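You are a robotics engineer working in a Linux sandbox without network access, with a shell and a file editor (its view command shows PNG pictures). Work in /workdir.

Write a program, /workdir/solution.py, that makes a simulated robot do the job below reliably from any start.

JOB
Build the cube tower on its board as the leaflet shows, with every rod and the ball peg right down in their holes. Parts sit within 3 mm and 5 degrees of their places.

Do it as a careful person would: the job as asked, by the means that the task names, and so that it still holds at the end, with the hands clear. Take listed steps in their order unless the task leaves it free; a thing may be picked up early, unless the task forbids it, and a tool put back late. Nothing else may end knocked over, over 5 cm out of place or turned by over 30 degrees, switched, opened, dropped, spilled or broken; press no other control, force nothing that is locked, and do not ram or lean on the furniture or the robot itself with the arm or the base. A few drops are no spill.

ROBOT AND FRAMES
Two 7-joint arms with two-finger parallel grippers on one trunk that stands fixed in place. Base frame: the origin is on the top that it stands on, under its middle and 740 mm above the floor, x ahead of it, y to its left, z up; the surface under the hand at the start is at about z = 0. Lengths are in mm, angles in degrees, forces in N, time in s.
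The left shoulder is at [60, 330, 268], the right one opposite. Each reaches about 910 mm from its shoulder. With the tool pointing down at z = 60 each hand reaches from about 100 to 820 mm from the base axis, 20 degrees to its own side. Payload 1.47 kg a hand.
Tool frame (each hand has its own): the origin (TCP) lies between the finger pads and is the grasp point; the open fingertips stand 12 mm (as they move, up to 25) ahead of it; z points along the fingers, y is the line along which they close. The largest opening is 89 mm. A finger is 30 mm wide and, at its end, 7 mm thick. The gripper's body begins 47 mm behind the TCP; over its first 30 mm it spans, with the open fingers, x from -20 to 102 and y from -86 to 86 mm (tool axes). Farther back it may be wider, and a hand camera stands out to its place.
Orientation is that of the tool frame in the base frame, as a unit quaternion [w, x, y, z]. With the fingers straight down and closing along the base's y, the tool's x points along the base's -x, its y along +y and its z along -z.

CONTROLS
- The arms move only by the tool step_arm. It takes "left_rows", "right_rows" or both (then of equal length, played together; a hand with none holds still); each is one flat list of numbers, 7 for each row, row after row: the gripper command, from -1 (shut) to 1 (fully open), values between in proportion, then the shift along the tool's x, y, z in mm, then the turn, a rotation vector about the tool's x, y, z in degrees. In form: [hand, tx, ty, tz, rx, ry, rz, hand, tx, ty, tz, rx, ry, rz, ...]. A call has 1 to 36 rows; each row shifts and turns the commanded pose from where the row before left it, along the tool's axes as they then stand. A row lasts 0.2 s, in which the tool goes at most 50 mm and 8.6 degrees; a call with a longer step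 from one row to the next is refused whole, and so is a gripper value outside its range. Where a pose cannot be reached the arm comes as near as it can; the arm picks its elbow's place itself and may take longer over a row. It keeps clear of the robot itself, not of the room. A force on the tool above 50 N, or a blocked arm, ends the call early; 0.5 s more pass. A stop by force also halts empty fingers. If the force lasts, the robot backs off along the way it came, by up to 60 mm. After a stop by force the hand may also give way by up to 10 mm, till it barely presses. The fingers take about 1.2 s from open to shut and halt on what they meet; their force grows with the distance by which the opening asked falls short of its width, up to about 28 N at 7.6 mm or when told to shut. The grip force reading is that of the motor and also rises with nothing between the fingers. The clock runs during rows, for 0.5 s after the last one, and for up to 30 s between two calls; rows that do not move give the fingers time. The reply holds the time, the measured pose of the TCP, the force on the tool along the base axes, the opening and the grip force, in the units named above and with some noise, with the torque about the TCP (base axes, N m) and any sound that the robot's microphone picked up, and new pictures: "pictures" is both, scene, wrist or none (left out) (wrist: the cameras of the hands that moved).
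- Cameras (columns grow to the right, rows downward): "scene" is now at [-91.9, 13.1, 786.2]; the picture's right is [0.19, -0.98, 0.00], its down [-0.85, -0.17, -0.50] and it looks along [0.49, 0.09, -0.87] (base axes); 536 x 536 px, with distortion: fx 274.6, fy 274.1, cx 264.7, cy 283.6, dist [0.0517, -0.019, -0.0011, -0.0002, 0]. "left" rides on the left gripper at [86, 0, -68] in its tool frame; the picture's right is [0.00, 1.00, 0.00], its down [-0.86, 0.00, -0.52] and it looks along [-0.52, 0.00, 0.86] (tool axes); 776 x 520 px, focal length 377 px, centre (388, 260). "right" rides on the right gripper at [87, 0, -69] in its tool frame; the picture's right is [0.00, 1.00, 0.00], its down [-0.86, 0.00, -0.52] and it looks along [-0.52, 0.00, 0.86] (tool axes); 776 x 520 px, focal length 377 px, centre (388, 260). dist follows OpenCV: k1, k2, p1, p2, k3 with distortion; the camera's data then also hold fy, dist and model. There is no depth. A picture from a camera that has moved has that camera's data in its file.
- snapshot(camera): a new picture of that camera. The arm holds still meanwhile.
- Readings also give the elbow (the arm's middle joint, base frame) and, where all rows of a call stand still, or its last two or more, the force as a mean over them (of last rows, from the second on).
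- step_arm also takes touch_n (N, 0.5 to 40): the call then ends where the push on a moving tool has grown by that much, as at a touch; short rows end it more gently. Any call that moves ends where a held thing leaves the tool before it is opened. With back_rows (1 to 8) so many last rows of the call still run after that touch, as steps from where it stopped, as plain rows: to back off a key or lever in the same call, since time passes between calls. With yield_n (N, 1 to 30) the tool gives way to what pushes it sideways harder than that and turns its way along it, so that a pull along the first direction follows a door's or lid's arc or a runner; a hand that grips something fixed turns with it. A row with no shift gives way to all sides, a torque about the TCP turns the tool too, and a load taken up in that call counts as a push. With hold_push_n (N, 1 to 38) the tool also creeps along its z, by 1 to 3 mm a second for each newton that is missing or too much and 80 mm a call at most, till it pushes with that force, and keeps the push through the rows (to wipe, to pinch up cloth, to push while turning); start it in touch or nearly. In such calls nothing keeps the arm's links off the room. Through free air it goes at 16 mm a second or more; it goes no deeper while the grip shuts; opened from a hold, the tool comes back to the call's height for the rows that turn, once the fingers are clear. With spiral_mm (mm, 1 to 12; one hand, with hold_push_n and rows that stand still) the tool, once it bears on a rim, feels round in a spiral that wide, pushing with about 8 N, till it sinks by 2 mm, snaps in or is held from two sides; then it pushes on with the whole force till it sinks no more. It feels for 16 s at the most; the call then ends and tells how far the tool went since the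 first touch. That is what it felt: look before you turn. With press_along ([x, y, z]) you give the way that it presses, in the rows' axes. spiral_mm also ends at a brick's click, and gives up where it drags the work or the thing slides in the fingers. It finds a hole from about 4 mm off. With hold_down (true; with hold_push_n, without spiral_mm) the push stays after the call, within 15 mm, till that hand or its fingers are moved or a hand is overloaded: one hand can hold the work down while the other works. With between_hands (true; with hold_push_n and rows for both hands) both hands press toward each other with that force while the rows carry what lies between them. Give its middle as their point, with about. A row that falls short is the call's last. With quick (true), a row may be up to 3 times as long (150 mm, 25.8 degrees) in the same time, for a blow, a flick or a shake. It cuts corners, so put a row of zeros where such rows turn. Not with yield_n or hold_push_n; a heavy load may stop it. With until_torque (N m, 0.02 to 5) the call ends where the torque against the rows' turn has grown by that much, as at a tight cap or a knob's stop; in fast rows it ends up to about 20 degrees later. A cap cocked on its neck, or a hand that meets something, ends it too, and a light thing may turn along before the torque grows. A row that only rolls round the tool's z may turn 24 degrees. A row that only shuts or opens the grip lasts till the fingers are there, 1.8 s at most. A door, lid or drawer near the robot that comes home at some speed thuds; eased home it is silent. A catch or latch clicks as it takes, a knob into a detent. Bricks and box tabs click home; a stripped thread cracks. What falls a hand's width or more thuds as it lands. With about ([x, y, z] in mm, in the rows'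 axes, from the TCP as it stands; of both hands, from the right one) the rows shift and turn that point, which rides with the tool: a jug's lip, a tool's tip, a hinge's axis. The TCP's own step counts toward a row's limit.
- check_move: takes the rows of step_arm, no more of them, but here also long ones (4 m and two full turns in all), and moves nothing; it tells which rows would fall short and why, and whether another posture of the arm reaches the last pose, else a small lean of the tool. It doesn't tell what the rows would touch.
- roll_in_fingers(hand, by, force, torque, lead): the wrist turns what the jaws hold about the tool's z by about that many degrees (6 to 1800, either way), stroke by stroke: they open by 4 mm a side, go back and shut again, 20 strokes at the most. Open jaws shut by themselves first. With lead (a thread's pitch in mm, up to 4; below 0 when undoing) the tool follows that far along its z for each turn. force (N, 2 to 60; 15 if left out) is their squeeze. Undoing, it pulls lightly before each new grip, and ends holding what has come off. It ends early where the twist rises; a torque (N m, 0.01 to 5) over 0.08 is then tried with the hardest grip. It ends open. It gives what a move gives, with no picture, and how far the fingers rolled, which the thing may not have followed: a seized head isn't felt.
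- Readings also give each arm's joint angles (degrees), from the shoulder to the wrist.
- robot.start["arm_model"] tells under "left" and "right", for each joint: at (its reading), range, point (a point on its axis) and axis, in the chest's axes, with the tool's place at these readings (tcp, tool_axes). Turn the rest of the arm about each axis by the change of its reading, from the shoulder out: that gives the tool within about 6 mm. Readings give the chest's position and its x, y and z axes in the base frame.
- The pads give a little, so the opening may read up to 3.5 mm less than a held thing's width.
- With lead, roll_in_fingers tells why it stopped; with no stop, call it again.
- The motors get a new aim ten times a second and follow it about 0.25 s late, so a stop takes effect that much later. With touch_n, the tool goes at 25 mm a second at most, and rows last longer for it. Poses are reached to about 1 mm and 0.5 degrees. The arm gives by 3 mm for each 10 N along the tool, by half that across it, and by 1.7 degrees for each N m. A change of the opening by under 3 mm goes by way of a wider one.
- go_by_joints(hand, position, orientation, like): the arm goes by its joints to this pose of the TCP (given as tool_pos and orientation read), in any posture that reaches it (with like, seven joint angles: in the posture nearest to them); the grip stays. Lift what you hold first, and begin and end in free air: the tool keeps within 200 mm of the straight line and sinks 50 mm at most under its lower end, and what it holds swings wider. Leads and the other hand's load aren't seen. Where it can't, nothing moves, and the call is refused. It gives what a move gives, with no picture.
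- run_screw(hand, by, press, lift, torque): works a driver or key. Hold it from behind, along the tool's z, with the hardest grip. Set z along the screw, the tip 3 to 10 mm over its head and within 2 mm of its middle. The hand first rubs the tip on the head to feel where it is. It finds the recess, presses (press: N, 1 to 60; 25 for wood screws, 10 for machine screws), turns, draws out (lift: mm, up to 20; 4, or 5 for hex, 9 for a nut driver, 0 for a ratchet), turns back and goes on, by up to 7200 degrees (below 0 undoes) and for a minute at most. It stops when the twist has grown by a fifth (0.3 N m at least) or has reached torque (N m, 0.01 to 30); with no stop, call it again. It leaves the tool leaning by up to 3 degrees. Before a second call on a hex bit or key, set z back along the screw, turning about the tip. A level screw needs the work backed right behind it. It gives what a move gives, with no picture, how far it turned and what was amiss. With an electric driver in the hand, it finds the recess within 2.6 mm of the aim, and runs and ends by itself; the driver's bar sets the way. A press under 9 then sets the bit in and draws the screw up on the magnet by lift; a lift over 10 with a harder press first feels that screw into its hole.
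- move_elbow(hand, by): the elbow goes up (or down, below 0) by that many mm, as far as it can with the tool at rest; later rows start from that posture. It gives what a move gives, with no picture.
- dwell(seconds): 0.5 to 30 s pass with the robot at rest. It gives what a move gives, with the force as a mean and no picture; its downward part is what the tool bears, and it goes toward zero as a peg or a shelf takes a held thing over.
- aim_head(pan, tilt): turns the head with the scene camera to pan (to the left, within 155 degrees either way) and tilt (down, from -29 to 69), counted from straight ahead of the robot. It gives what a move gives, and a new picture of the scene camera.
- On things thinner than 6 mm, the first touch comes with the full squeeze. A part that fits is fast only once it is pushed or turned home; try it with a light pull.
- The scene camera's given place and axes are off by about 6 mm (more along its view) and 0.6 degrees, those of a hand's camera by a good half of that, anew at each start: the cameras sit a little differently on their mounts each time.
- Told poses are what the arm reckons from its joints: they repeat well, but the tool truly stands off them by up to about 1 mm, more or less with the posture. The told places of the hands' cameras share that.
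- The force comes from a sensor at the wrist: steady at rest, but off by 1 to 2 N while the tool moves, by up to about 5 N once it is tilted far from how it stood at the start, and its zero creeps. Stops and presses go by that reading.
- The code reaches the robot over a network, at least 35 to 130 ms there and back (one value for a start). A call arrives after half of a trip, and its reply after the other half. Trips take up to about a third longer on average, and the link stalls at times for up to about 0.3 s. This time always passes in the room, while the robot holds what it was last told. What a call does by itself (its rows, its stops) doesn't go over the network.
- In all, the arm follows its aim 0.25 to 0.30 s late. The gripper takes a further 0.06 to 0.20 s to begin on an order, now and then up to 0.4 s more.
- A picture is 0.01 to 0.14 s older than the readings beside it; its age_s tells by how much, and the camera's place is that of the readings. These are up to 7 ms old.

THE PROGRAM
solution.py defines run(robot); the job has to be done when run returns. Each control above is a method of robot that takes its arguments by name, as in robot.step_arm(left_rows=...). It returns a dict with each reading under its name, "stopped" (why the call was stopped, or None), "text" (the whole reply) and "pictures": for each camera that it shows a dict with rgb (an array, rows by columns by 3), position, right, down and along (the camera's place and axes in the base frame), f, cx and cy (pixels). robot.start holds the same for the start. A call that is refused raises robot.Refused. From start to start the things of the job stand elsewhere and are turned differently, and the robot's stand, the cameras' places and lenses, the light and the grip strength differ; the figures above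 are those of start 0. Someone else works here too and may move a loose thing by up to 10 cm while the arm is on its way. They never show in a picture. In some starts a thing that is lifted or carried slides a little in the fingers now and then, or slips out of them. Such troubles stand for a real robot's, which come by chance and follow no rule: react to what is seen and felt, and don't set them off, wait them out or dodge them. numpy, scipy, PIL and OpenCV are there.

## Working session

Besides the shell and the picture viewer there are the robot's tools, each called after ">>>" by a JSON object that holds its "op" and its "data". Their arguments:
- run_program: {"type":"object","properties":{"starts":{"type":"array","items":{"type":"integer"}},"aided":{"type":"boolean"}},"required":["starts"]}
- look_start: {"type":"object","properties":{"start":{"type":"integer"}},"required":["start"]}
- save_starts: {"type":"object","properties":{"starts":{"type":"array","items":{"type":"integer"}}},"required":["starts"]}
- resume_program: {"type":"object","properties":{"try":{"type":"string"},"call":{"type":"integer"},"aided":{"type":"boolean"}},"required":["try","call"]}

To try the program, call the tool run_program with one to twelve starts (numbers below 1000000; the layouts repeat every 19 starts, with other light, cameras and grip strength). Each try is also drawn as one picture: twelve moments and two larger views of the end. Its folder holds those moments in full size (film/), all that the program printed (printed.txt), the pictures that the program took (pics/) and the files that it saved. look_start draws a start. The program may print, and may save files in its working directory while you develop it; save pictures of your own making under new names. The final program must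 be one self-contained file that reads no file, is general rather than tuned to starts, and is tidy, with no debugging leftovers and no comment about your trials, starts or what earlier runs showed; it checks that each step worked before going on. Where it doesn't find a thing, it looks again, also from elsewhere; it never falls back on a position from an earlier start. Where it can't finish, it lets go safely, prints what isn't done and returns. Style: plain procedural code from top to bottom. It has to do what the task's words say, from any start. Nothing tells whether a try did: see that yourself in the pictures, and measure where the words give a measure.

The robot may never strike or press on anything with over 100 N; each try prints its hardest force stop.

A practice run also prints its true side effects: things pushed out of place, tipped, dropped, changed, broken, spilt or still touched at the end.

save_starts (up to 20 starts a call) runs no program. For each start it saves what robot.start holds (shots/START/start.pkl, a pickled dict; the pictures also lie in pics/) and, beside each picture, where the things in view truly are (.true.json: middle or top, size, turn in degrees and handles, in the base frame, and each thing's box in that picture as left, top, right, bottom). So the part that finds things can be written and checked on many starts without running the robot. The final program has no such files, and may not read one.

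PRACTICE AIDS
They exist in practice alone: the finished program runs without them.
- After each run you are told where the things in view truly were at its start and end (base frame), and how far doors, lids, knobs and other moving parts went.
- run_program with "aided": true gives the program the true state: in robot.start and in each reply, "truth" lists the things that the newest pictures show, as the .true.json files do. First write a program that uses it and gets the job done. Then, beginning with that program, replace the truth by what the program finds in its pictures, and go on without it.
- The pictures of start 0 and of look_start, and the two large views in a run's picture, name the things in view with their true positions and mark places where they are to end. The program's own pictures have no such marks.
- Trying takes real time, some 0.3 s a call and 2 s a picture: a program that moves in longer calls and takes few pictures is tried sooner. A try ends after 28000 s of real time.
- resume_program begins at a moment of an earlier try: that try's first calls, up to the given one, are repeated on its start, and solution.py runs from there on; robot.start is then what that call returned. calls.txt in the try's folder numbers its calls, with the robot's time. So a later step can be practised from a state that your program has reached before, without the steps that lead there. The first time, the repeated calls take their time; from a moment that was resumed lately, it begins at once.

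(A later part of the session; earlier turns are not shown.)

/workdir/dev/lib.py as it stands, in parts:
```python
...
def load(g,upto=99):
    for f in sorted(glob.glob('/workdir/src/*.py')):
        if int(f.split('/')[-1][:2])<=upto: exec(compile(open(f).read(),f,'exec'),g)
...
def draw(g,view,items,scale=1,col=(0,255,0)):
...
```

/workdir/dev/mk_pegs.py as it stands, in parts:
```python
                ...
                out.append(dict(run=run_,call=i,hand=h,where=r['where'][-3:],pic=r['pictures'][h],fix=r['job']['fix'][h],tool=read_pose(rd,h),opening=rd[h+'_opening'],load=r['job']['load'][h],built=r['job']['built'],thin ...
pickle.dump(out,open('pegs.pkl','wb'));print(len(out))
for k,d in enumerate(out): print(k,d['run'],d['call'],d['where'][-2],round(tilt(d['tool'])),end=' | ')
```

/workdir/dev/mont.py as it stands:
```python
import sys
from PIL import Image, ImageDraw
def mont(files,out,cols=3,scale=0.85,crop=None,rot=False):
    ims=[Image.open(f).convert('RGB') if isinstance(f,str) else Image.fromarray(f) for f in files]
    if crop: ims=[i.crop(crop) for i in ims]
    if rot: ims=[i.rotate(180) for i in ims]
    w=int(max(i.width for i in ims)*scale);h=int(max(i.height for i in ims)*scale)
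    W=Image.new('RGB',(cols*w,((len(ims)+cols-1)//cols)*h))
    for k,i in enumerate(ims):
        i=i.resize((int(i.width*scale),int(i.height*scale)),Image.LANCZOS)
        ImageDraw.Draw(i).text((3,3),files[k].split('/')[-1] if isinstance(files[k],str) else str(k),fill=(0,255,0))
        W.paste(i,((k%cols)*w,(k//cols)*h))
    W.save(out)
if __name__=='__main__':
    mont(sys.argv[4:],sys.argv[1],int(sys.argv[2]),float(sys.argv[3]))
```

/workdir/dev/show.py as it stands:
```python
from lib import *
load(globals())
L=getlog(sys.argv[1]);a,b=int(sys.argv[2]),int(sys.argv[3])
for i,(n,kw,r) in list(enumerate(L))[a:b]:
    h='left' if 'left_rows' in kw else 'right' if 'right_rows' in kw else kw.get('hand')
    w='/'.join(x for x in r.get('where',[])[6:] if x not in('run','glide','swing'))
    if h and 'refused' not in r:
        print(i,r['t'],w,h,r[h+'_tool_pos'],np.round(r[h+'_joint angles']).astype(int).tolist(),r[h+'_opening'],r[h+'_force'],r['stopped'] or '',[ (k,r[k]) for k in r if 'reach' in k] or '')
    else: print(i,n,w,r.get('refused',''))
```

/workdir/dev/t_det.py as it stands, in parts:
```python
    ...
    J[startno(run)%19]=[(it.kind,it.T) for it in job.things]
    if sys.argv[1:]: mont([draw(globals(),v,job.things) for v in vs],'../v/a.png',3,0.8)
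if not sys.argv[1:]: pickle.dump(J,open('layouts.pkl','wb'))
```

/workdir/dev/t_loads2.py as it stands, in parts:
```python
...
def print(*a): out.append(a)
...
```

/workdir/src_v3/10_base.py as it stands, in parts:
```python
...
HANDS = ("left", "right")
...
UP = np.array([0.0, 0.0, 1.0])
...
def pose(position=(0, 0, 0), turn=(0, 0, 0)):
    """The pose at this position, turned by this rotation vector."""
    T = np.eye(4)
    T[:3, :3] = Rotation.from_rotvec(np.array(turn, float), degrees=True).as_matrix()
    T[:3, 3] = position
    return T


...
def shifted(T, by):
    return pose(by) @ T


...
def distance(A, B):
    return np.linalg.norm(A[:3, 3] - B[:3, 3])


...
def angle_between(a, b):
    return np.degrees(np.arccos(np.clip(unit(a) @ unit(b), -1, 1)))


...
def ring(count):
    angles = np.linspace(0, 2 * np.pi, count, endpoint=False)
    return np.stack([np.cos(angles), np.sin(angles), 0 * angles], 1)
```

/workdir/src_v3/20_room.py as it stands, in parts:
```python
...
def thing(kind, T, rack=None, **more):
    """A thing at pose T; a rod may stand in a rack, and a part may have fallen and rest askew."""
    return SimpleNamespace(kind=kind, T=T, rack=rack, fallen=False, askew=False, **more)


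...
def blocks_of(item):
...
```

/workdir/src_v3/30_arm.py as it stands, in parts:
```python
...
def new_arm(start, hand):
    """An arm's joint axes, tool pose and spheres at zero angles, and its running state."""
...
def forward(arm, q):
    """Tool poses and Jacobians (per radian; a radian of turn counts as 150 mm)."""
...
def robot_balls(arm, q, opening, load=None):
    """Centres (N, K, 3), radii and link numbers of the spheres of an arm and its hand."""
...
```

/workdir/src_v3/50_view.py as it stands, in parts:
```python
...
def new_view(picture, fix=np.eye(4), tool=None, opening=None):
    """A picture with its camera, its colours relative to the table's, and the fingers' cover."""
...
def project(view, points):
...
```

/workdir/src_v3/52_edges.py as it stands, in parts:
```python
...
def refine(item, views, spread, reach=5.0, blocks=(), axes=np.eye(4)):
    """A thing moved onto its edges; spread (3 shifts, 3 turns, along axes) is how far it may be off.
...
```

```bash
cd /workdir/dev; cat > t_pegs0.py <<'E'
from lib import *
load(globals());G=globals()
D=pickle.load(open('pegs.pkl','rb'));ims=[]
for k in map(int,sys.argv[1:]):
    d=D[k]
    v=new_view({**d['pic'],'rgb':cv2.imdecode(d['pic']['rgb'],-1)},d['fix'],d['tool'],d['opening'])
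    it=thing('peg',d['tool']@d['load'][1])
    im=draw(G,v,[it],3);c=np.int32(project(v,it.T[:3,3])*3)
    im=np.ascontiguousarray(im[max(c[1]-150,0):c[1]+270,c[0]-160:c[0]+160]);cv2.putText(im,str(k),(5,40),0,1,(255,255,255),2)
    ims.append(im)
mont(ims,'../v/a.png',5,.9)
E
python3 t_pegs0.py 2 11 12 13 16 28 29 30 31 32 35 36 37 38 39
```

```text
(no output)
```

View /workdir/v/a.png

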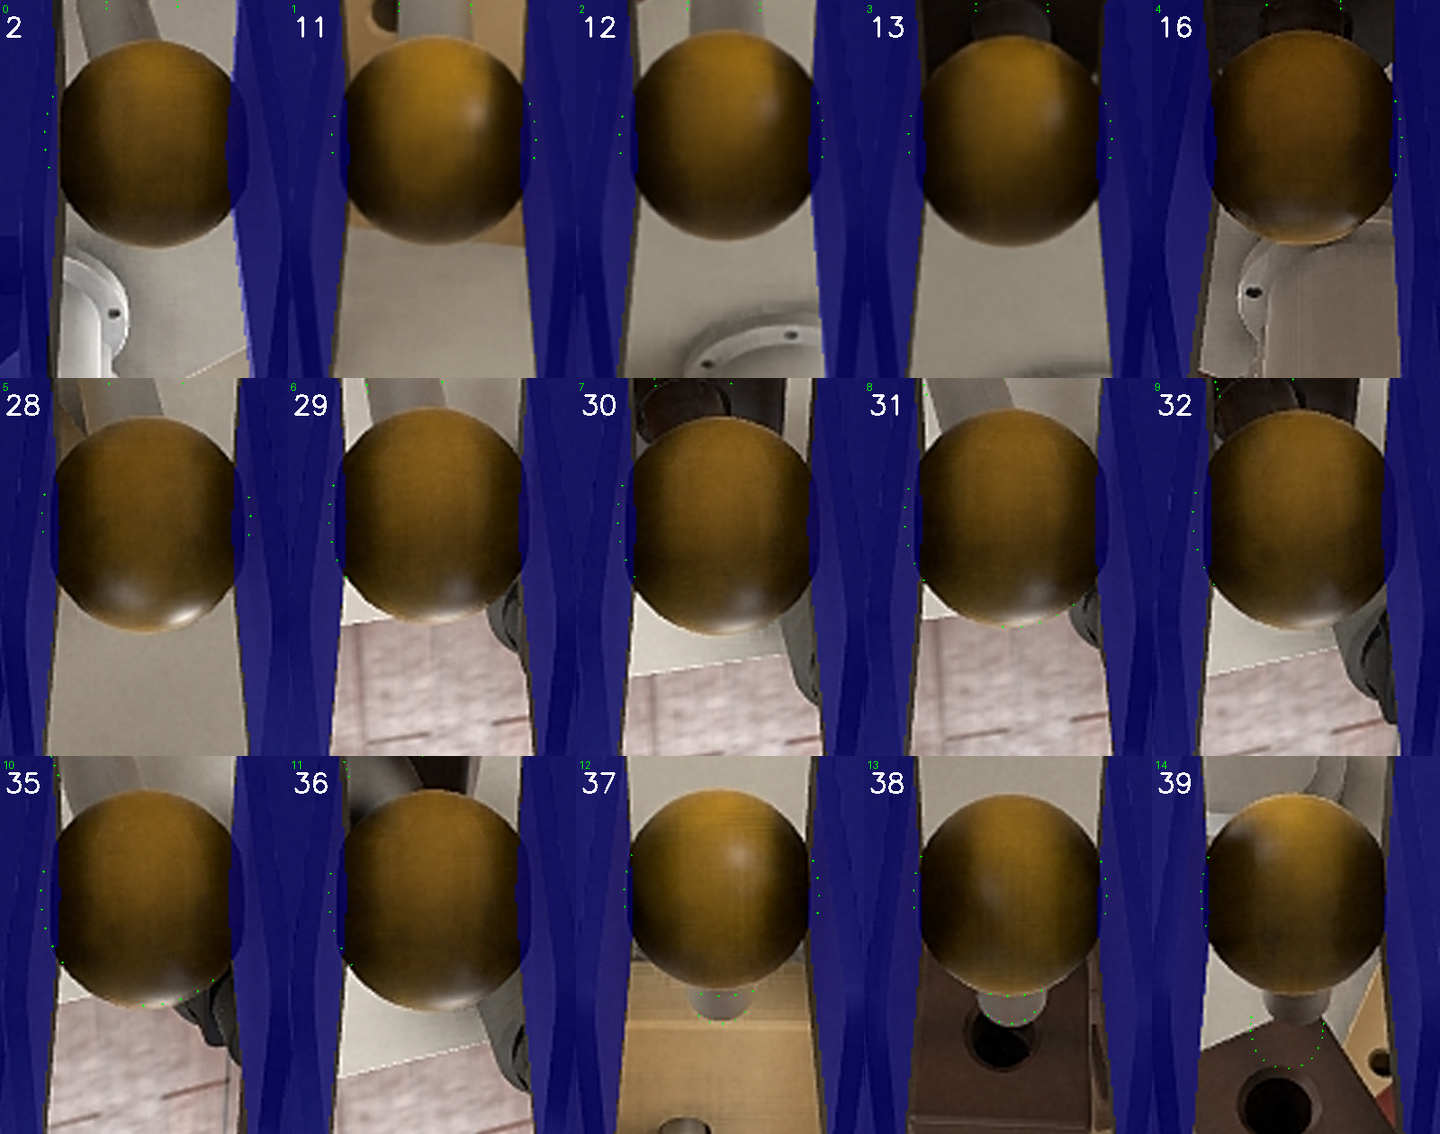

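```bash
cd /workdir/dev; sed -i 's/c\[1\]-150,0):c\[1\]+270/c[1]-260,0):c[1]+170/' t_pegs0.py; python3 t_pegs0.py 2 11 12 13 16 28 29 30 31 32 35 36 45 53 58
```

```text
(no output)
```

View /workdir/v/a.png

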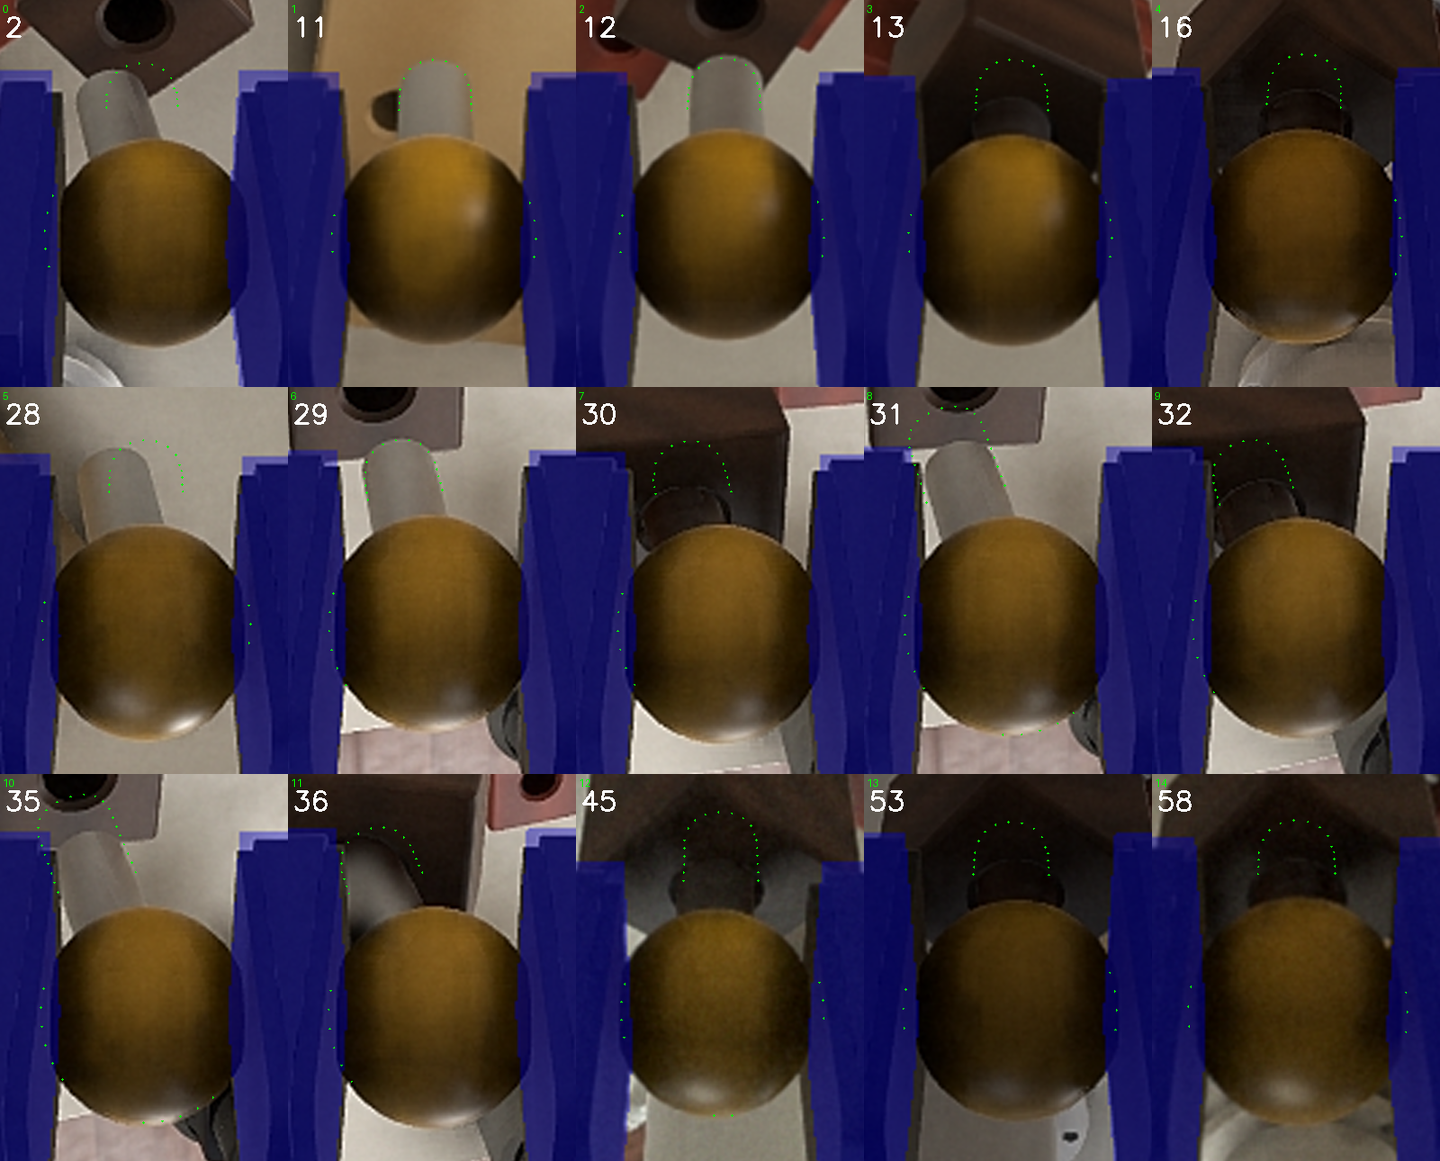

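```bash
cd /workdir/dev; python3 show.py 015_start127 428 446 | cut -c1-230; cat > t_ref.py <<'E'
from lib import *
load(globals());G=globals()
np.set_printoptions(suppress=True,linewidth=200,precision=0)
for run_ in sorted(os.listdir('../runs')):
    f=f'/workdir/runs/{run_}/log.pkl'
    if run_<'012' or not os.path.exists(f): continue
    L=pickle.load(open(f,'rb'));n=0
    for i,(nm,kw,r) in enumerate(L):
        if nm=='go_by_joints': n+=1
        if 'refused' in r:
            rd=[x for _,_,x in L[:i] if 'left_tool_pos' in x][-1];h=kw['hand']
            print(run_,i,h,np.array(rd[h+'_joint angles']),np.array(kw['like']),np.array(rd[h+'_tool_pos']),np.array(kw['position']),r['refused'][:30])
E
python3 t_ref.py
```

```text
428 624.6 fetch/take/set_grip/move_through right [378.5, -72.9, 30.9] [37, 11, 2, 142, 1, 27, 128] 23.2 [0.3, 0.6, 0.5]  
429 626.0 fetch/take/move_through right [379.3, -72.9, 47.8] [37, 8, 2, 142, 1, 30, 128] 23.2 [-0.1, 0.2, 0.5]  
430 627.3 fetch/take/move_through right [378.8, -73.3, 89.8] [37, 2, 2, 141, 1, 37, 128] 23.2 [0.1, 0.1, 0.7]  
431 snapshot fetch/take/hand_view 
432 630.8 put_in/travel/move_through right [378.5, -73.4, 319.2] [35, -14, 3, 117, 2, 77, 127] 23.2 [0.0, 0.1, 0.2]  
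433 go_by_joints  it found no way there; nothing moved
434 631.8 back_off/move_through right [378.5, -73.4, 319.0] [35, -14, 3, 117, 2, 77, 127] 23.2 [0.1, 0.3, 0.4]  
435 go_by_joints  it found no way there; nothing moved
436 633.1 back_off/move_through right [378.6, -73.4, 319.0] [35, -14, 3, 117, 2, 77, 127] 23.2 [0.0, 0.0, 0.4]  
437 go_by_joints  it found no way there; nothing moved
438 634.4 back_off/move_through right [378.5, -73.4, 319.0] [35, -14, 3, 117, 2, 77, 127] 23.2 [0.2, 0.1, 0.4]  
439 go_by_joints  it found no way there; nothing moved
440 635.6 back_off/move_through right [378.5, -73.4, 319.0] [35, -14, 3, 117, 2, 77, 127] 23.2 [0.1, 0.2, 0.3]  
441 go_by_joints  it found no way there; nothing moved
442 636.9 back_off/move_through right [378.5, -73.4, 319.0] [35, -14, 3, 117, 2, 77, 127] 23.2 [0.0, 0.3, 0.3]  
443 643.1 put_in/travel right [333.3, 100.6, 293.8] [50, -16, 0, 144, 124, 35, -137] 23.2 [1.6, 2.1, 1.1]  
444 snapshot put_in/hand_view 
445 644.5 back_off/move_through right [333.1, 100.8, 293.7] [50, -16, 0, 144, 124, 35, -137] 23.2 [1.6, 2.1, 1.0]  
012_start43 493 right [-37. -21.  -1. 119.  -0.  82. -38.] [ 40. -99. -32. 166. -29. 114.  53.] [ 350. -561.  340.] [ 164. -367.  196.] it found no way there; nothing
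012_start43 521 left [ -9. -37.  12. 130.   7.  86.  -1.] [ -6. -83.  10. 170.   8.  99. -13.] [350. 294. 340.] [165. 314. 198.] it found no way there; nothing
012_start43 522 left [ -9. -37.  12. 130.   7.  86.  -1.] [-13. -86.  -0. 171.   3. 101.  29.] [350. 294. 340.] [158. 340. 198.] it found no way there; nothing
012_start43 757 right [-22.  17.  -2.  97.  -6.  66.  95.] [ 40. -99. -32. 166. -29. 114.  53.] [ 557. -576.  218.] [ 164. -367.  196.] it found no way there; nothing
012_start43 811 left [ -9. -37.  11. 130.   7.  86.  -1.] [ -6. -83.  10. 170.   8.  99. -13.] [350. 295. 340.] [165. 314. 198.] it found no way there; nothing
012_start43 812 left [ -9. -37.  11. 130.   7.  86.  -1.] [-13. -86.  -0. 171.   3. 101.  29.] [350. 295. 340.] [158. 340. 198.] it found no way there; nothing
013_start48 147 left [ 83.  26. -30. 113. -50.  82.   6.] [  71.   12.    0.  129.  -92.   87. -150.] [464.  91. 187.] [432. -22. 260.] it found no way there; nothing
013_start52 447 left [ 27.   5.  -1. 102.   0.  73.  81.] [  34.   -9.   -2.  151.  116.   71. -147.] [511. 102. 280.] [336. -64. 280.] it found no way there; nothing
013_start52 449 left [ 27.   5.  -1. 102.   0.  73.  81.] [  -0.   -6.   32.  152.  118.   76. -150.] [511. 102. 280.] [336. -64. 255.] it found no way there; nothing
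013_start52 451 left [ 27.   5.  -1. 102.   0.  73.  81.] [  69.  -11.  -36.  151.  114.   65. -149.] [511. 102. 280.] [336. -64. 280.] it found no way there; nothing
013_start52 453 left [ 27.   5.  -1. 102.   0.  73.  81.] [ -37.  -14.   67.  153.  122.   84. -146.] [511. 102. 280.] [336. -64. 255.] it found no way there; nothing
013_start54 496 right [ -1. -34.   2. 149.  -6.  66.  97.] [ 40. -99. -32. 166. -28. 114.  54.] [ 355. -350.  219.] [ 164. -366.  197.] it found no way there; nothing
013_start54 580 left [ -35.  -39.   27.  148.   24.   71. -114.] [ -7. -83.  10. 170.   8.  99. -13.] [355. 325. 220.] [166. 315. 198.] it found no way there; nothing
013_start54 581 left [ -35.  -39.   27.  148.   24.   71. -114.] [-13. -86.  -0. 171.   3. 101.  29.] [355. 325. 220.] [158. 340. 198.] it found no way there; nothing
013_start54 611 right [ -2. -40.   1. 154.  -4.  62.  50.] [ 38. -99. -32. 166. -28. 114.  57.] [ 352. -352.  220.] [ 163. -368.  197.] it found no way there; nothing
013_start54 612 right [ -2. -40.   1. 154.  -4.  62.  50.] [ 15. -85.  -9. 170. -11. 101. -13.] [ 352. -352.  220.] [ 163. -342.  197.] it found no way there; nothing
013_start54 613 right [ -2. -40.   1. 154.  -4.  62.  50.] [-42. -86.  -0. 171.   3. 100.  33.] [ 352. -352.  220.] [ 144. -386.  197.] it found no way there; nothing
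013_start54 692 left [-15. -40.  11. 153.  13.  64. -59.] [ -5. -83.  10. 170.   8.  99. -16.] [352. 324. 219.] [165. 312. 198.] it found no way there; nothing
013_start54 693 left [-15. -40.  11. 153.  13.  64. -59.] [-11. -85.  -0. 170.   3. 100.  26.] [352. 324. 219.] [160. 338. 198.] it found no way there; nothing
014_start115 180 left [ 44.  -0.   6. 125.  -9.  62. -49.] [ 64.  22.  17. 124. -79.  93. 147.] [357.  22. 180.] [362. -39. 179.] it found no way there; nothing
015_start127 433 right [ 35. -14.   3. 117.   2.  77. 127.] [ 55.  -8.   1. 158.  -5. -45.   3.] [378. -73. 319.] [327. 103. 319.] it found no way there; nothing
015_start127 435 right [ 35. -14.   3. 117.   2.  77. 127.] [ 91. -10. -32. 158.   2. -45.  -6.] [378. -73. 319.] [327. 103. 319.] it found no way there; nothing
015_start127 437 right [ 35. -14.   3. 117.   2.  77. 127.] [ 19. -10.  33. 157. -12. -45.  12.] [379. -73. 319.] [327. 103. 319.] it found no way there; nothing
015_start127 439 right [ 35. -14.   3. 117.   2.  77. 127.] [124. -17. -59. 157.  14. -46. -23.] [378. -73. 319.] [327. 103. 319.] it found no way there; nothing
015_start127 441 right [ 35. -14.   3. 117.   2.  77. 127.] [  31.    6.   -0.  122.   79.   80. -127.] [378. -73. 319.] [345. 103. 294.] it found no way there; nothing
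```

```bash
cd /workdir/dev; cat > t_ref2.py <<'E'
from lib import *
load(globals());G=globals()
np.set_printoptions(suppress=True,linewidth=200,precision=0)
rows=[]
for run_ in sorted(os.listdir('../runs')):
    f=f'/workdir/runs/{run_}/log.pkl'
    if run_<'011' or not os.path.exists(f): continue
    L=pickle.load(open(f,'rb'));arms={h:new_arm(L[0][2],h) for h in HANDS};rd=L[0][2]
    for i,(nm,kw,r) in enumerate(L):
        if nm=='go_by_joints':
            h=kw['hand'];arm=arms[h];a=np.array(rd[h+'_joint angles']);b=np.array(kw['like'])
            s=np.linspace(0,1,40)[:,None];q=a+(b-a)*s;P=forward(arm,q)[0][:,:3,3]
            bulge=np.linalg.norm(P-P[0]-s*(P[-1]-P[0]),axis=1).max();sag=min(P[0,2],P[-1,2])-P[:,2].min()
            c,rad,num=robot_balls(arm,q,89.)
            def g(m1,m2): return (np.linalg.norm(c[:,m1,None]-c[:,None,m2],axis=-1)-rad[m1,None]-rad[m2]).min()
            cam=(num==7)&(np.isin(rad,(17,22)))
            o=HANDS[1-HANDS.index(h)];c2,r2,_=robot_balls(arms[o],np.array([rd[o+'_joint angles']]),89.)
            oth=(np.linalg.norm(c[:,num>1,None]-c2[:,None],axis=-1)-rad[num>1,None]-r2).min()
            rows.append((('refused' in r),abs(b-a).max(),abs(b-a).sum(),bulge,sag,g(num<3,num>4),g((num==4)|(num==5),cam),g(num==3,num>5),q[:,3].max(),oth,r.get('t',0)-rd['t'],run_,i))
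        if 'left_tool_pos' in r: rd=r
pickle.dump(rows,open('ref.pkl','wb'))
A=np.array([r[:11] for r in rows],float);ok=A[A[:,0]==0];print(len(ok))
print('maxd sumd bulge sag inner cam upper q4 other dt')
for p in (0,1,5,50,95,99,100): print(p,np.percentile(ok[:,1:],p,axis=0))
for r in rows:
    if r[0]: print(np.array(r[1:10]),r[11:])
print('accepted with big changes')
for r in sorted(rows,key=lambda r:-r[1])[:25]:
    if not r[0]: print(np.array(r[1:11]),r[11:])
E
python3 t_ref2.py
```

```text
2545
maxd sumd bulge sag inner cam upper q4 other dt
0 [  5.  19.   0.   0.  11.  78. 166.  43.  10.   1.]
1 [ 16.  41.   0.   0.  33.  78. 215.  81.  37.   1.]
5 [ 29.  62.   1.   0.  75.  87. 226. 106.  61.   2.]
50 [ 72. 154.  24.   0. 129. 124. 252. 141. 265.   3.]
95 [193. 327. 108.   1. 192. 134. 253. 163. 412.   5.]
99 [200. 415. 160.  16. 221. 137. 253. 166. 419.   8.]
100 [266. 557. 172.  41. 236. 137. 253. 172. 428.  13.]
[ 91. 384.  70.   0.  36. 109. 191. 166. 392.] ('012_start43', 493)
[ 46. 116.  22.   0.  25. 132. 219. 170. 405.] ('012_start43', 521)
[ 49. 152.  31.   0.   9. 121. 218. 171. 404.] ('012_start43', 522)
[116. 388. 143.   0.  36.  89. 191. 166. 411.] ('012_start43', 757)
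[ 46. 115.  22.   0.  25. 132. 219. 170. 405.] ('012_start43', 811)
[ 49. 153.  30.   0.   9. 121. 218. 171. 404.] ('012_start43', 812)
[155. 272.  20.   0. 156.  99. 253. 129. 108.] ('013_start48', 147)
[227. 418.  99.  33. 110.  96. 241. 151. 214.] ('013_start52', 447)
[230. 472. 106.  16.  91.  96. 240. 152. 210.] ('013_start52', 449)
[230. 494.  91.  28. 111.  96. 241. 151. 218.] ('013_start52', 451)
[226. 560. 118.   0.  54.  96. 239. 153. 203.] ('013_start52', 453)
[ 64. 271.  43.   0.  36.  88. 191. 166. 411.] ('013_start54', 496)
[101. 256.  19.   0.  24. 117. 219. 170. 378.] ('013_start54', 580)
[143. 313.  25.   0.   9. 117. 218. 171. 377.] ('013_start54', 581)
[ 59. 226.  37.   0.  35. 108. 188. 166. 410.] ('013_start54', 611)
[ 63. 198.  17.   0.  16. 111. 218. 170. 410.] ('013_start54', 612)
[ 46. 168.  39.   0.   8. 111. 218. 171. 315.] ('013_start54', 613)
[ 43. 154.  16.   0.  21. 135. 219. 170. 398.] ('013_start54', 692)
[ 85. 209.  17.   0.  13. 122. 218. 170. 398.] ('013_start54', 693)
[196. 353.  63.  31. 163.  78. 253. 125.  58.] ('014_start115', 180)
[124. 322.  90.  41.  96.  79. 210. 158. 163.] ('015_start127', 433)
[133. 391.  85.  38.  96.  79. 210. 158. 163.] ('015_start127', 435)
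[122. 342.  94.  36.  74.  79. 209. 157. 163.] ('015_start127', 437)
[150. 479.  80.  13.  97.  79. 208. 157. 163.] ('015_start127', 439)
[254. 368.  54.  17. 168.  79. 253. 122. 216.] ('015_start127', 441)
accepted with big changes
[266. 484. 107.   0. 125.  79. 249. 144. 174.   6.] ('015_start127', 443)
[257. 456. 154.  13. 119.  90. 253. 130.  46.   6.] ('014_start120', 129)
[250. 424.  48.   0. 125.  78. 250. 145. 281.   6.] ('015_start127', 2)
[246. 366.   9.   0. 191.  78. 253. 108. 274.   6.] ('013_start48', 159)
[240. 270.   1.   0. 157.  78. 253. 128. 289.   5.] ('014_start115', 485)
[240. 270.   1.   1. 157.  78. 253. 128. 288.   5.] ('014_start115', 452)
[240. 270.   1.   1. 157.  78. 253. 128. 288.   6.] ('014_start115', 441)
[239. 269.   1.   0. 157.  78. 253. 128. 288.   6.] ('014_start115', 496)
[239. 270.   1.   0. 158.  78. 253. 128. 289.   5.] ('014_start115', 540)
[239. 269.   1.   1. 158.  78. 253. 128. 289.   5.] ('014_start115', 562)
[239. 272.   1.   0. 172.  78. 253. 119.  40.   6.] ('013_start54', 561)
[239. 269.   1.   0. 157.  78. 253. 128. 288.   6.] ('014_start115', 474)
[239. 269.   1.   1. 156.  78. 253. 129. 291.   5.] ('014_start115', 507)
[239. 269.   1.   1. 156.  78. 253. 129. 291.   5.] ('014_start115', 518)
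[239. 269.   1.   1. 157.  78. 253. 128. 288.   6.] ('014_start115', 463)
[227. 557.  97.   0. 130.  79. 253. 131. 210.   5.] ('014_start114', 2)
[225. 278.   6.   0. 117.  89. 245. 148. 238.   5.] ('013_start54', 342)
[206. 343.  49.  23. 136.  90. 252. 139. 253.   5.] ('015_start130', 146)
[204. 305.  17.  15. 184.  91. 253. 112. 411.   5.] ('013_start54', 593)
[204. 306.  17.  15. 184.  91. 253. 112. 411.   5.] ('012_start43', 792)
```

```bash
cd /workdir/dev; cat > t_pegs1.py <<'E'
from lib import *
load(globals());G=globals()
np.set_printoptions(suppress=True,linewidth=200,precision=1)
D=pickle.load(open('pegs.pkl','rb'));R=[]
for k,d in enumerate(D):
    v=new_view({**d['pic'],'rgb':cv2.imdecode(d['pic']['rgb'],-1)},d['fix'],d['tool'],d['opening'])
    first=[e for e in D if e['run']==d['run'] and (e['call']>420)==(d['call']>420)]
    prior=first[1 if d is not first[0] and first[0]['where'][-2]=='take' else 0]['load'][1]
    held=d['tool']@prior
    blocks=[b for it in [thing(*d['things'][0])]+[thing(*b) for b in d['built']] for b in blocks_of(it)]
    P=[shifted(held,UP*by) for by in (0,-5,-10,5,10)]+[held@pose(turn=t) for t in np.vstack([15*ring(8),35*ring(8)])]
    fits=[refine(thing('peg',T),[v],[.3,.3,4,6,6,6],4,blocks) for T in P]
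    R.append([(f.support,f.fitting,angle_between(f.T[:3,2],held[:3,2]),distance(f.T,held)) for f in fits])
pickle.dump(R,open('pegfits.pkl','wb'))
E
python3 t_pegs1.py; cat > t_pegs2.py <<'E'
import pickle,numpy as np
D=pickle.load(open('pegs.pkl','rb'));R=pickle.load(open('pegfits.pkl','rb'))
for k,(d,r) in enumerate(zip(D,R)):
    r=np.array(r);s=r[:,0]+.004*r[:,1]-.008*np.maximum(r[:,2],r[:,3])
    o=np.argsort(-s);b=o[0];alt=[j for j in o if abs(r[j,2]-r[b,2])>5][0]
    f=lambda j:'%.2f %2d %4.1f %.2f'%(r[j,0],r[j,1],r[j,2],s[j])
    print(k,d['where'][-2][:4],'| prior',f(0),'| best',f(b),'| alt',f(alt))
E
python3 t_pegs2.py
```

```text
0 put_ | prior 0.89 25  2.6 0.96 | best 0.96 26  0.6 1.04 | alt 0.96 27 14.5 0.96
1 put_ | prior 0.98 43  1.1 1.14 | best 0.98 43  1.0 1.14 | alt 0.89 42  6.4 1.01
2 put_ | prior 1.00 45 10.3 1.10 | best 1.00 45 10.3 1.10 | alt 1.00 22 31.9 0.83
3 put_ | prior 1.00 45  0.9 1.17 | best 1.00 45  0.9 1.17 | alt 0.82 40 11.1 0.89
4 put_ | prior 0.95 41  0.6 1.11 | best 1.00 43  0.3 1.17 | alt 0.77 27  9.9 0.80
5 put_ | prior 0.96 44  0.6 1.13 | best 0.98 44  0.7 1.15 | alt 1.00 23 35.0 0.81
6 put_ | prior 0.92 46  0.9 1.10 | best 0.92 46  0.8 1.10 | alt 0.96 24 35.0 0.78
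7 put_ | prior 0.90 46  0.8 1.08 | best 0.90 47  0.6 1.09 | alt 1.00 25 35.9 0.81
8 put_ | prior 1.00 46  1.6 1.17 | best 1.00 46  1.6 1.17 | alt 0.85 40  6.6 0.96
9 put_ | prior 1.00 44  0.5 1.17 | best 1.00 44  0.5 1.17 | alt 0.82 41 12.5 0.88
10 put_ | prior 0.98 46  0.6 1.15 | best 1.00 46  0.6 1.18 | alt 0.83 39  7.7 0.92
11 take | prior 1.00 45  0.5 1.18 | best 1.00 46  0.7 1.18 | alt 0.81 38  9.8 0.88
12 put_ | prior 0.96 43  0.9 1.12 | best 0.96 43  0.9 1.12 | alt 0.78 40 11.6 0.85
13 sits | prior 1.00 24  0.0 1.09 | best 1.00 24  0.1 1.09 | alt 1.00 24 15.0 0.98
14 take | prior 0.93 42  0.6 1.10 | best 0.93 43  0.6 1.10 | alt 0.88 36 20.3 0.86
15 put_ | prior 1.00 46  0.5 1.18 | best 1.00 46  0.5 1.18 | alt 0.81 38  9.0 0.89
16 sits | prior 1.00 23  2.5 1.07 | best 1.00 24  1.0 1.09 | alt 1.00 23 11.5 1.00
17 put_ | prior 1.00 45  0.4 1.17 | best 1.00 46  0.5 1.18 | alt 0.86 43 12.2 0.93
18 sits | prior 1.00 25  2.3 1.08 | best 1.00 25  1.2 1.09 | alt 1.00 24 15.0 0.98
19 put_ | prior 0.98 45  0.8 1.15 | best 1.00 46  0.6 1.18 | alt 0.85 40  6.7 0.96
20 sits | prior 1.00 25  1.8 1.09 | best 1.00 26  1.9 1.09 | alt 1.00 30 12.4 1.02
21 put_ | prior 0.98 44  0.5 1.15 | best 1.00 45  0.7 1.17 | alt 1.00 23 30.9 0.84
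22 sits | prior 1.00 23  2.2 1.07 | best 1.00 23  1.8 1.08 | alt 1.00 23 10.8 1.01
23 put_ | prior 1.00 45  0.3 1.17 | best 1.00 46  0.3 1.18 | alt 0.80 40 10.3 0.88
24 sits | prior 0.96 25  1.4 1.05 | best 1.00 23  0.6 1.08 | alt 1.00 23 13.5 0.98
25 take | prior 1.00 51  0.8 1.20 | best 1.00 51  0.7 1.20 | alt 0.89 47 11.8 0.98
26 put_ | prior 0.92 47  0.6 1.10 | best 0.92 47  0.6 1.10 | alt 1.00 24 35.0 0.82
27 sits | prior 0.93 26  1.2 1.02 | best 0.93 26  0.5 1.03 | alt 1.00 25 15.0 0.98
28 take | prior 0.98 44  9.3 1.08 | best 0.98 44  9.3 1.08 | alt 1.00 23 31.6 0.84
29 put_ | prior 1.00 46  0.2 1.18 | best 1.00 46  0.2 1.18 | alt 0.83 40  9.6 0.92
30 sits | prior 0.96 24  1.5 1.04 | best 0.96 25  1.4 1.05 | alt 1.00 29 10.9 1.03
31 put_ | prior 0.96 43  4.7 1.09 | best 0.96 43  4.6 1.09 | alt 0.86 42 15.9 0.90
32 sits | prior 1.00 25  6.1 1.05 | best 1.00 23  2.9 1.07 | alt 1.00 24 10.9 1.01
33 put_ | prior 0.98 43  6.3 1.10 | best 1.00 45  6.3 1.13 | alt 1.00 22 31.3 0.84
34 sits | prior 0.96 23  2.3 1.03 | best 1.00 25  6.1 1.05 | alt 1.00 21 15.0 0.96
35 put_ | prior 0.98 42  6.8 1.09 | best 0.98 43  6.7 1.10 | alt 0.83 34 13.9 0.85
36 sits | prior 1.00 26  8.1 1.04 | best 1.00 26  8.1 1.04 | alt 1.00 23 14.5 0.98
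37 take | prior 1.00 32  1.2 1.12 | best 1.00 34  1.3 1.13 | alt 1.00 25  8.7 1.03
38 put_ | prior 0.97 33  1.4 1.09 | best 0.97 33  1.4 1.09 | alt 1.00 26 15.0 0.98
39 put_ | prior 1.00 33  1.4 1.12 | best 1.00 33  1.4 1.12 | alt 1.00 27 15.0 0.99
40 put_ | prior 0.87 27  1.6 0.97 | best 1.00 26 15.0 0.98 | alt 0.87 27  1.6 0.97
41 put_ | prior 0.87 34  6.7 0.95 | best 0.97 34 11.0 1.02 | alt 0.86 31  3.3 0.96
42 put_ | prior 0.91 30  1.5 1.02 | best 1.00 34 11.2 1.05 | alt 0.91 30  1.5 1.02
43 take | prior 1.00 51  0.3 1.20 | best 1.00 51  0.3 1.20 | alt 1.00 24 35.9 0.81
44 put_ | prior 0.94 48  0.6 1.13 | best 0.94 48  0.6 1.13 | alt 1.00 25 35.3 0.82
45 sits | prior 0.93 28  2.6 1.02 | best 0.93 28  2.6 1.02 | alt 0.94 31 10.5 0.98
46 put_ | prior 0.94 48  0.6 1.13 | best 0.94 48  0.6 1.13 | alt 0.96 23 36.5 0.76
47 sits | prior 1.00 30  3.5 1.09 | best 1.00 30  3.0 1.10 | alt 0.97 31  9.0 1.02
48 take | prior 1.00 45  0.8 1.17 | best 1.00 47  1.3 1.18 | alt 1.00 23 33.7 0.82
49 put_ | prior 0.98 45  1.7 1.14 | best 1.00 45  1.7 1.17 | alt 0.78 39 12.8 0.83
50 sits | prior 1.00 23  1.3 1.08 | best 1.00 23  1.3 1.08 | alt 0.96 23 14.2 0.94
51 take | prior 0.93 43  0.4 1.10 | best 0.94 44  0.4 1.11 | alt 0.88 29 26.1 0.79
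52 put_ | prior 1.00 47  0.1 1.18 | best 1.00 47  0.0 1.18 | alt 0.88 43  7.0 0.99
53 sits | prior 1.00 25  0.9 1.09 | best 1.00 25  0.5 1.09 | alt 1.00 25 15.0 0.98
54 put_ | prior 1.00 47  0.1 1.19 | best 1.00 47  0.1 1.19 | alt 0.81 39  5.7 0.92
55 sits | prior 1.00 24  0.0 1.09 | best 1.00 25  0.6 1.10 | alt 1.00 24 15.0 0.98
56 take | prior 1.00 45  0.4 1.18 | best 1.00 46  0.3 1.18 | alt 1.00 23 36.0 0.80
57 put_ | prior 0.89 40  0.8 1.04 | best 0.89 40  0.6 1.04 | alt 0.84 31  9.7 0.88
58 sits | prior 1.00 24  4.0 1.06 | best 1.00 24  0.6 1.09 | alt 1.00 23 15.0 0.97
59 put_ | prior 0.89 40  0.8 1.04 | best 0.91 41  0.8 1.07 | alt 0.85 33  6.8 0.92
60 sits | prior 0.96 24  3.8 1.03 | best 0.96 24  3.5 1.03 | alt 1.00 25 15.5 0.98
61 put_ | prior 0.89 40  0.9 1.04 | best 0.93 42  0.8 1.09 | alt 0.90 35  6.9 0.98
62 sits | prior 1.00 24  4.0 1.06 | best 1.00 24  1.2 1.09 | alt 1.00 23 15.0 0.97
63 take | prior 0.96 48  1.0 1.14 | best 0.96 48  1.0 1.14 | alt 0.92 23 37.7 0.71
64 put_ | prior 0.88 44  1.9 1.04 | best 0.90 45  1.8 1.07 | alt 1.00 24 32.6 0.83
65 sits | prior 1.00 32  2.4 1.11 | best 1.00 32  2.4 1.11 | alt 1.00 24 14.8 0.98
```

```bash
cd /workdir/dev; cat > t_pegs3.py <<'E'
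from lib import *
load(globals());G=globals()
np.set_printoptions(suppress=True,linewidth=200,precision=2)
D=pickle.load(open('pegs.pkl','rb'));R=[]
for k,d in enumerate(D):
    v=new_view({**d['pic'],'rgb':cv2.imdecode(d['pic']['rgb'],-1)},d['fix'],d['tool'],d['opening'])
    first=[e for e in D if e['run']==d['run'] and (e['call']>420)==(d['call']>420)]
    prior=first[1 if d is not first[0] and first[0]['where'][-2]=='take' else 0]['load'][1]
    held=d['tool']@prior
    blocks=[b for it in [thing(*d['things'][0])]+[thing(*b) for b in d['built']] for b in blocks_of(it)]
    def best(H): return max(refine(thing('peg',shifted(H,UP*by)),[v],[.3,.3,4,.5,.5,.01],4,blocks).support for by in (0,-5))
    print(k,d['where'][-2][:4],'%.2f'%best(held),np.array([best(held@pose(turn=t)) for t in np.vstack([4*ring(4),8*ring(4)])]) if k%3==1 else '')
E
python3 t_pegs3.py | paste - - -
```

```text
0 put_ 0.93 	1 put_ 0.98 [0.8  0.81 0.95 0.85 0.53 0.79 0.62 0.8 ]	2 put_ 0.60 
3 put_ 1.00 	4 put_ 1.00 [0.81 0.83 1.   0.87 0.53 0.81 0.56 0.83]	5 put_ 0.98 
6 put_ 0.90 	7 put_ 0.90 [0.65 0.78 0.67 0.81 0.53 0.77 0.6  0.74]	8 put_ 1.00 
9 put_ 0.98 	10 put_ 0.98 [0.62 0.83 0.72 0.87 0.53 0.85 0.6  0.81]	11 take 0.98 
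12 put_ 0.98 	13 sits 1.00 [0.96 1.   1.   1.   0.96 1.   0.96 1.  ]	14 take 0.96 
15 put_ 0.98 	16 sits 1.00 [1.   1.   1.   1.   0.96 1.   0.96 0.93]	17 put_ 0.98 
18 sits 1.00 	19 put_ 1.00 [1.   0.86 0.64 0.87 0.57 0.82 0.59 0.85]	20 sits 1.00 
21 put_ 1.00 	22 sits 1.00 [0.96 1.   0.96 1.   0.96 1.   0.96 0.96]	23 put_ 1.00 
24 sits 1.00 	25 take 1.00 [0.82 0.85 1.   0.88 0.52 0.85 0.55 0.83]	26 put_ 0.92 
27 sits 1.00 	28 take 0.50 [0.69 0.56 0.47 0.51 0.98 0.59 0.49 0.49]	29 put_ 1.00 
30 sits 0.96 	31 put_ 0.89 [0.96 0.77 0.56 0.5  0.78 0.72 0.52 0.5 ]	32 sits 0.96 
33 put_ 0.52 	34 sits 0.91 [0.96 1.   0.95 0.88 1.   1.   0.92 0.81]	35 put_ 0.52 
36 sits 0.89 	37 take 1.00 [0.84 0.86 0.82 0.86 0.82 0.65 0.83 1.  ]	38 put_ 0.97 
39 put_ 1.00 	40 put_ 0.82 [0.82 0.75 0.82 0.93 0.79 0.72 0.82 1.  ]	41 put_ 0.88 
42 put_ 0.88 	43 take 1.00 [0.77 0.83 1.   0.86 0.56 0.87 0.53 0.79]	44 put_ 0.94 
45 sits 0.96 	46 put_ 0.94 [0.73 0.83 0.94 0.8  0.62 0.79 0.55 0.75]	47 sits 0.90 
48 take 0.93 	49 put_ 0.82 [0.56 0.69 1.   0.7  0.47 0.68 0.55 0.64]	50 sits 1.00 
51 take 0.94 	52 put_ 0.98 [1.   0.86 0.89 0.84 0.57 0.8  0.62 0.82]	53 sits 1.00 
54 put_ 1.00 	55 sits 1.00 [1.   1.   1.   1.   0.96 1.   0.96 1.  ]	56 take 1.00 
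57 put_ 0.91 	58 sits 1.00 [1.   1.   1.   0.92 0.96 1.   0.96 0.93]	59 put_ 0.91 
60 sits 0.92 	61 put_ 0.89 [0.69 0.85 0.73 0.76 0.62 0.85 0.6  0.74]	62 sits 1.00 
63 take 0.96 	64 put_ 0.78 [0.8  0.54 0.47 0.64 0.54 0.6  0.42 0.58]	65 sits 0.80 
```

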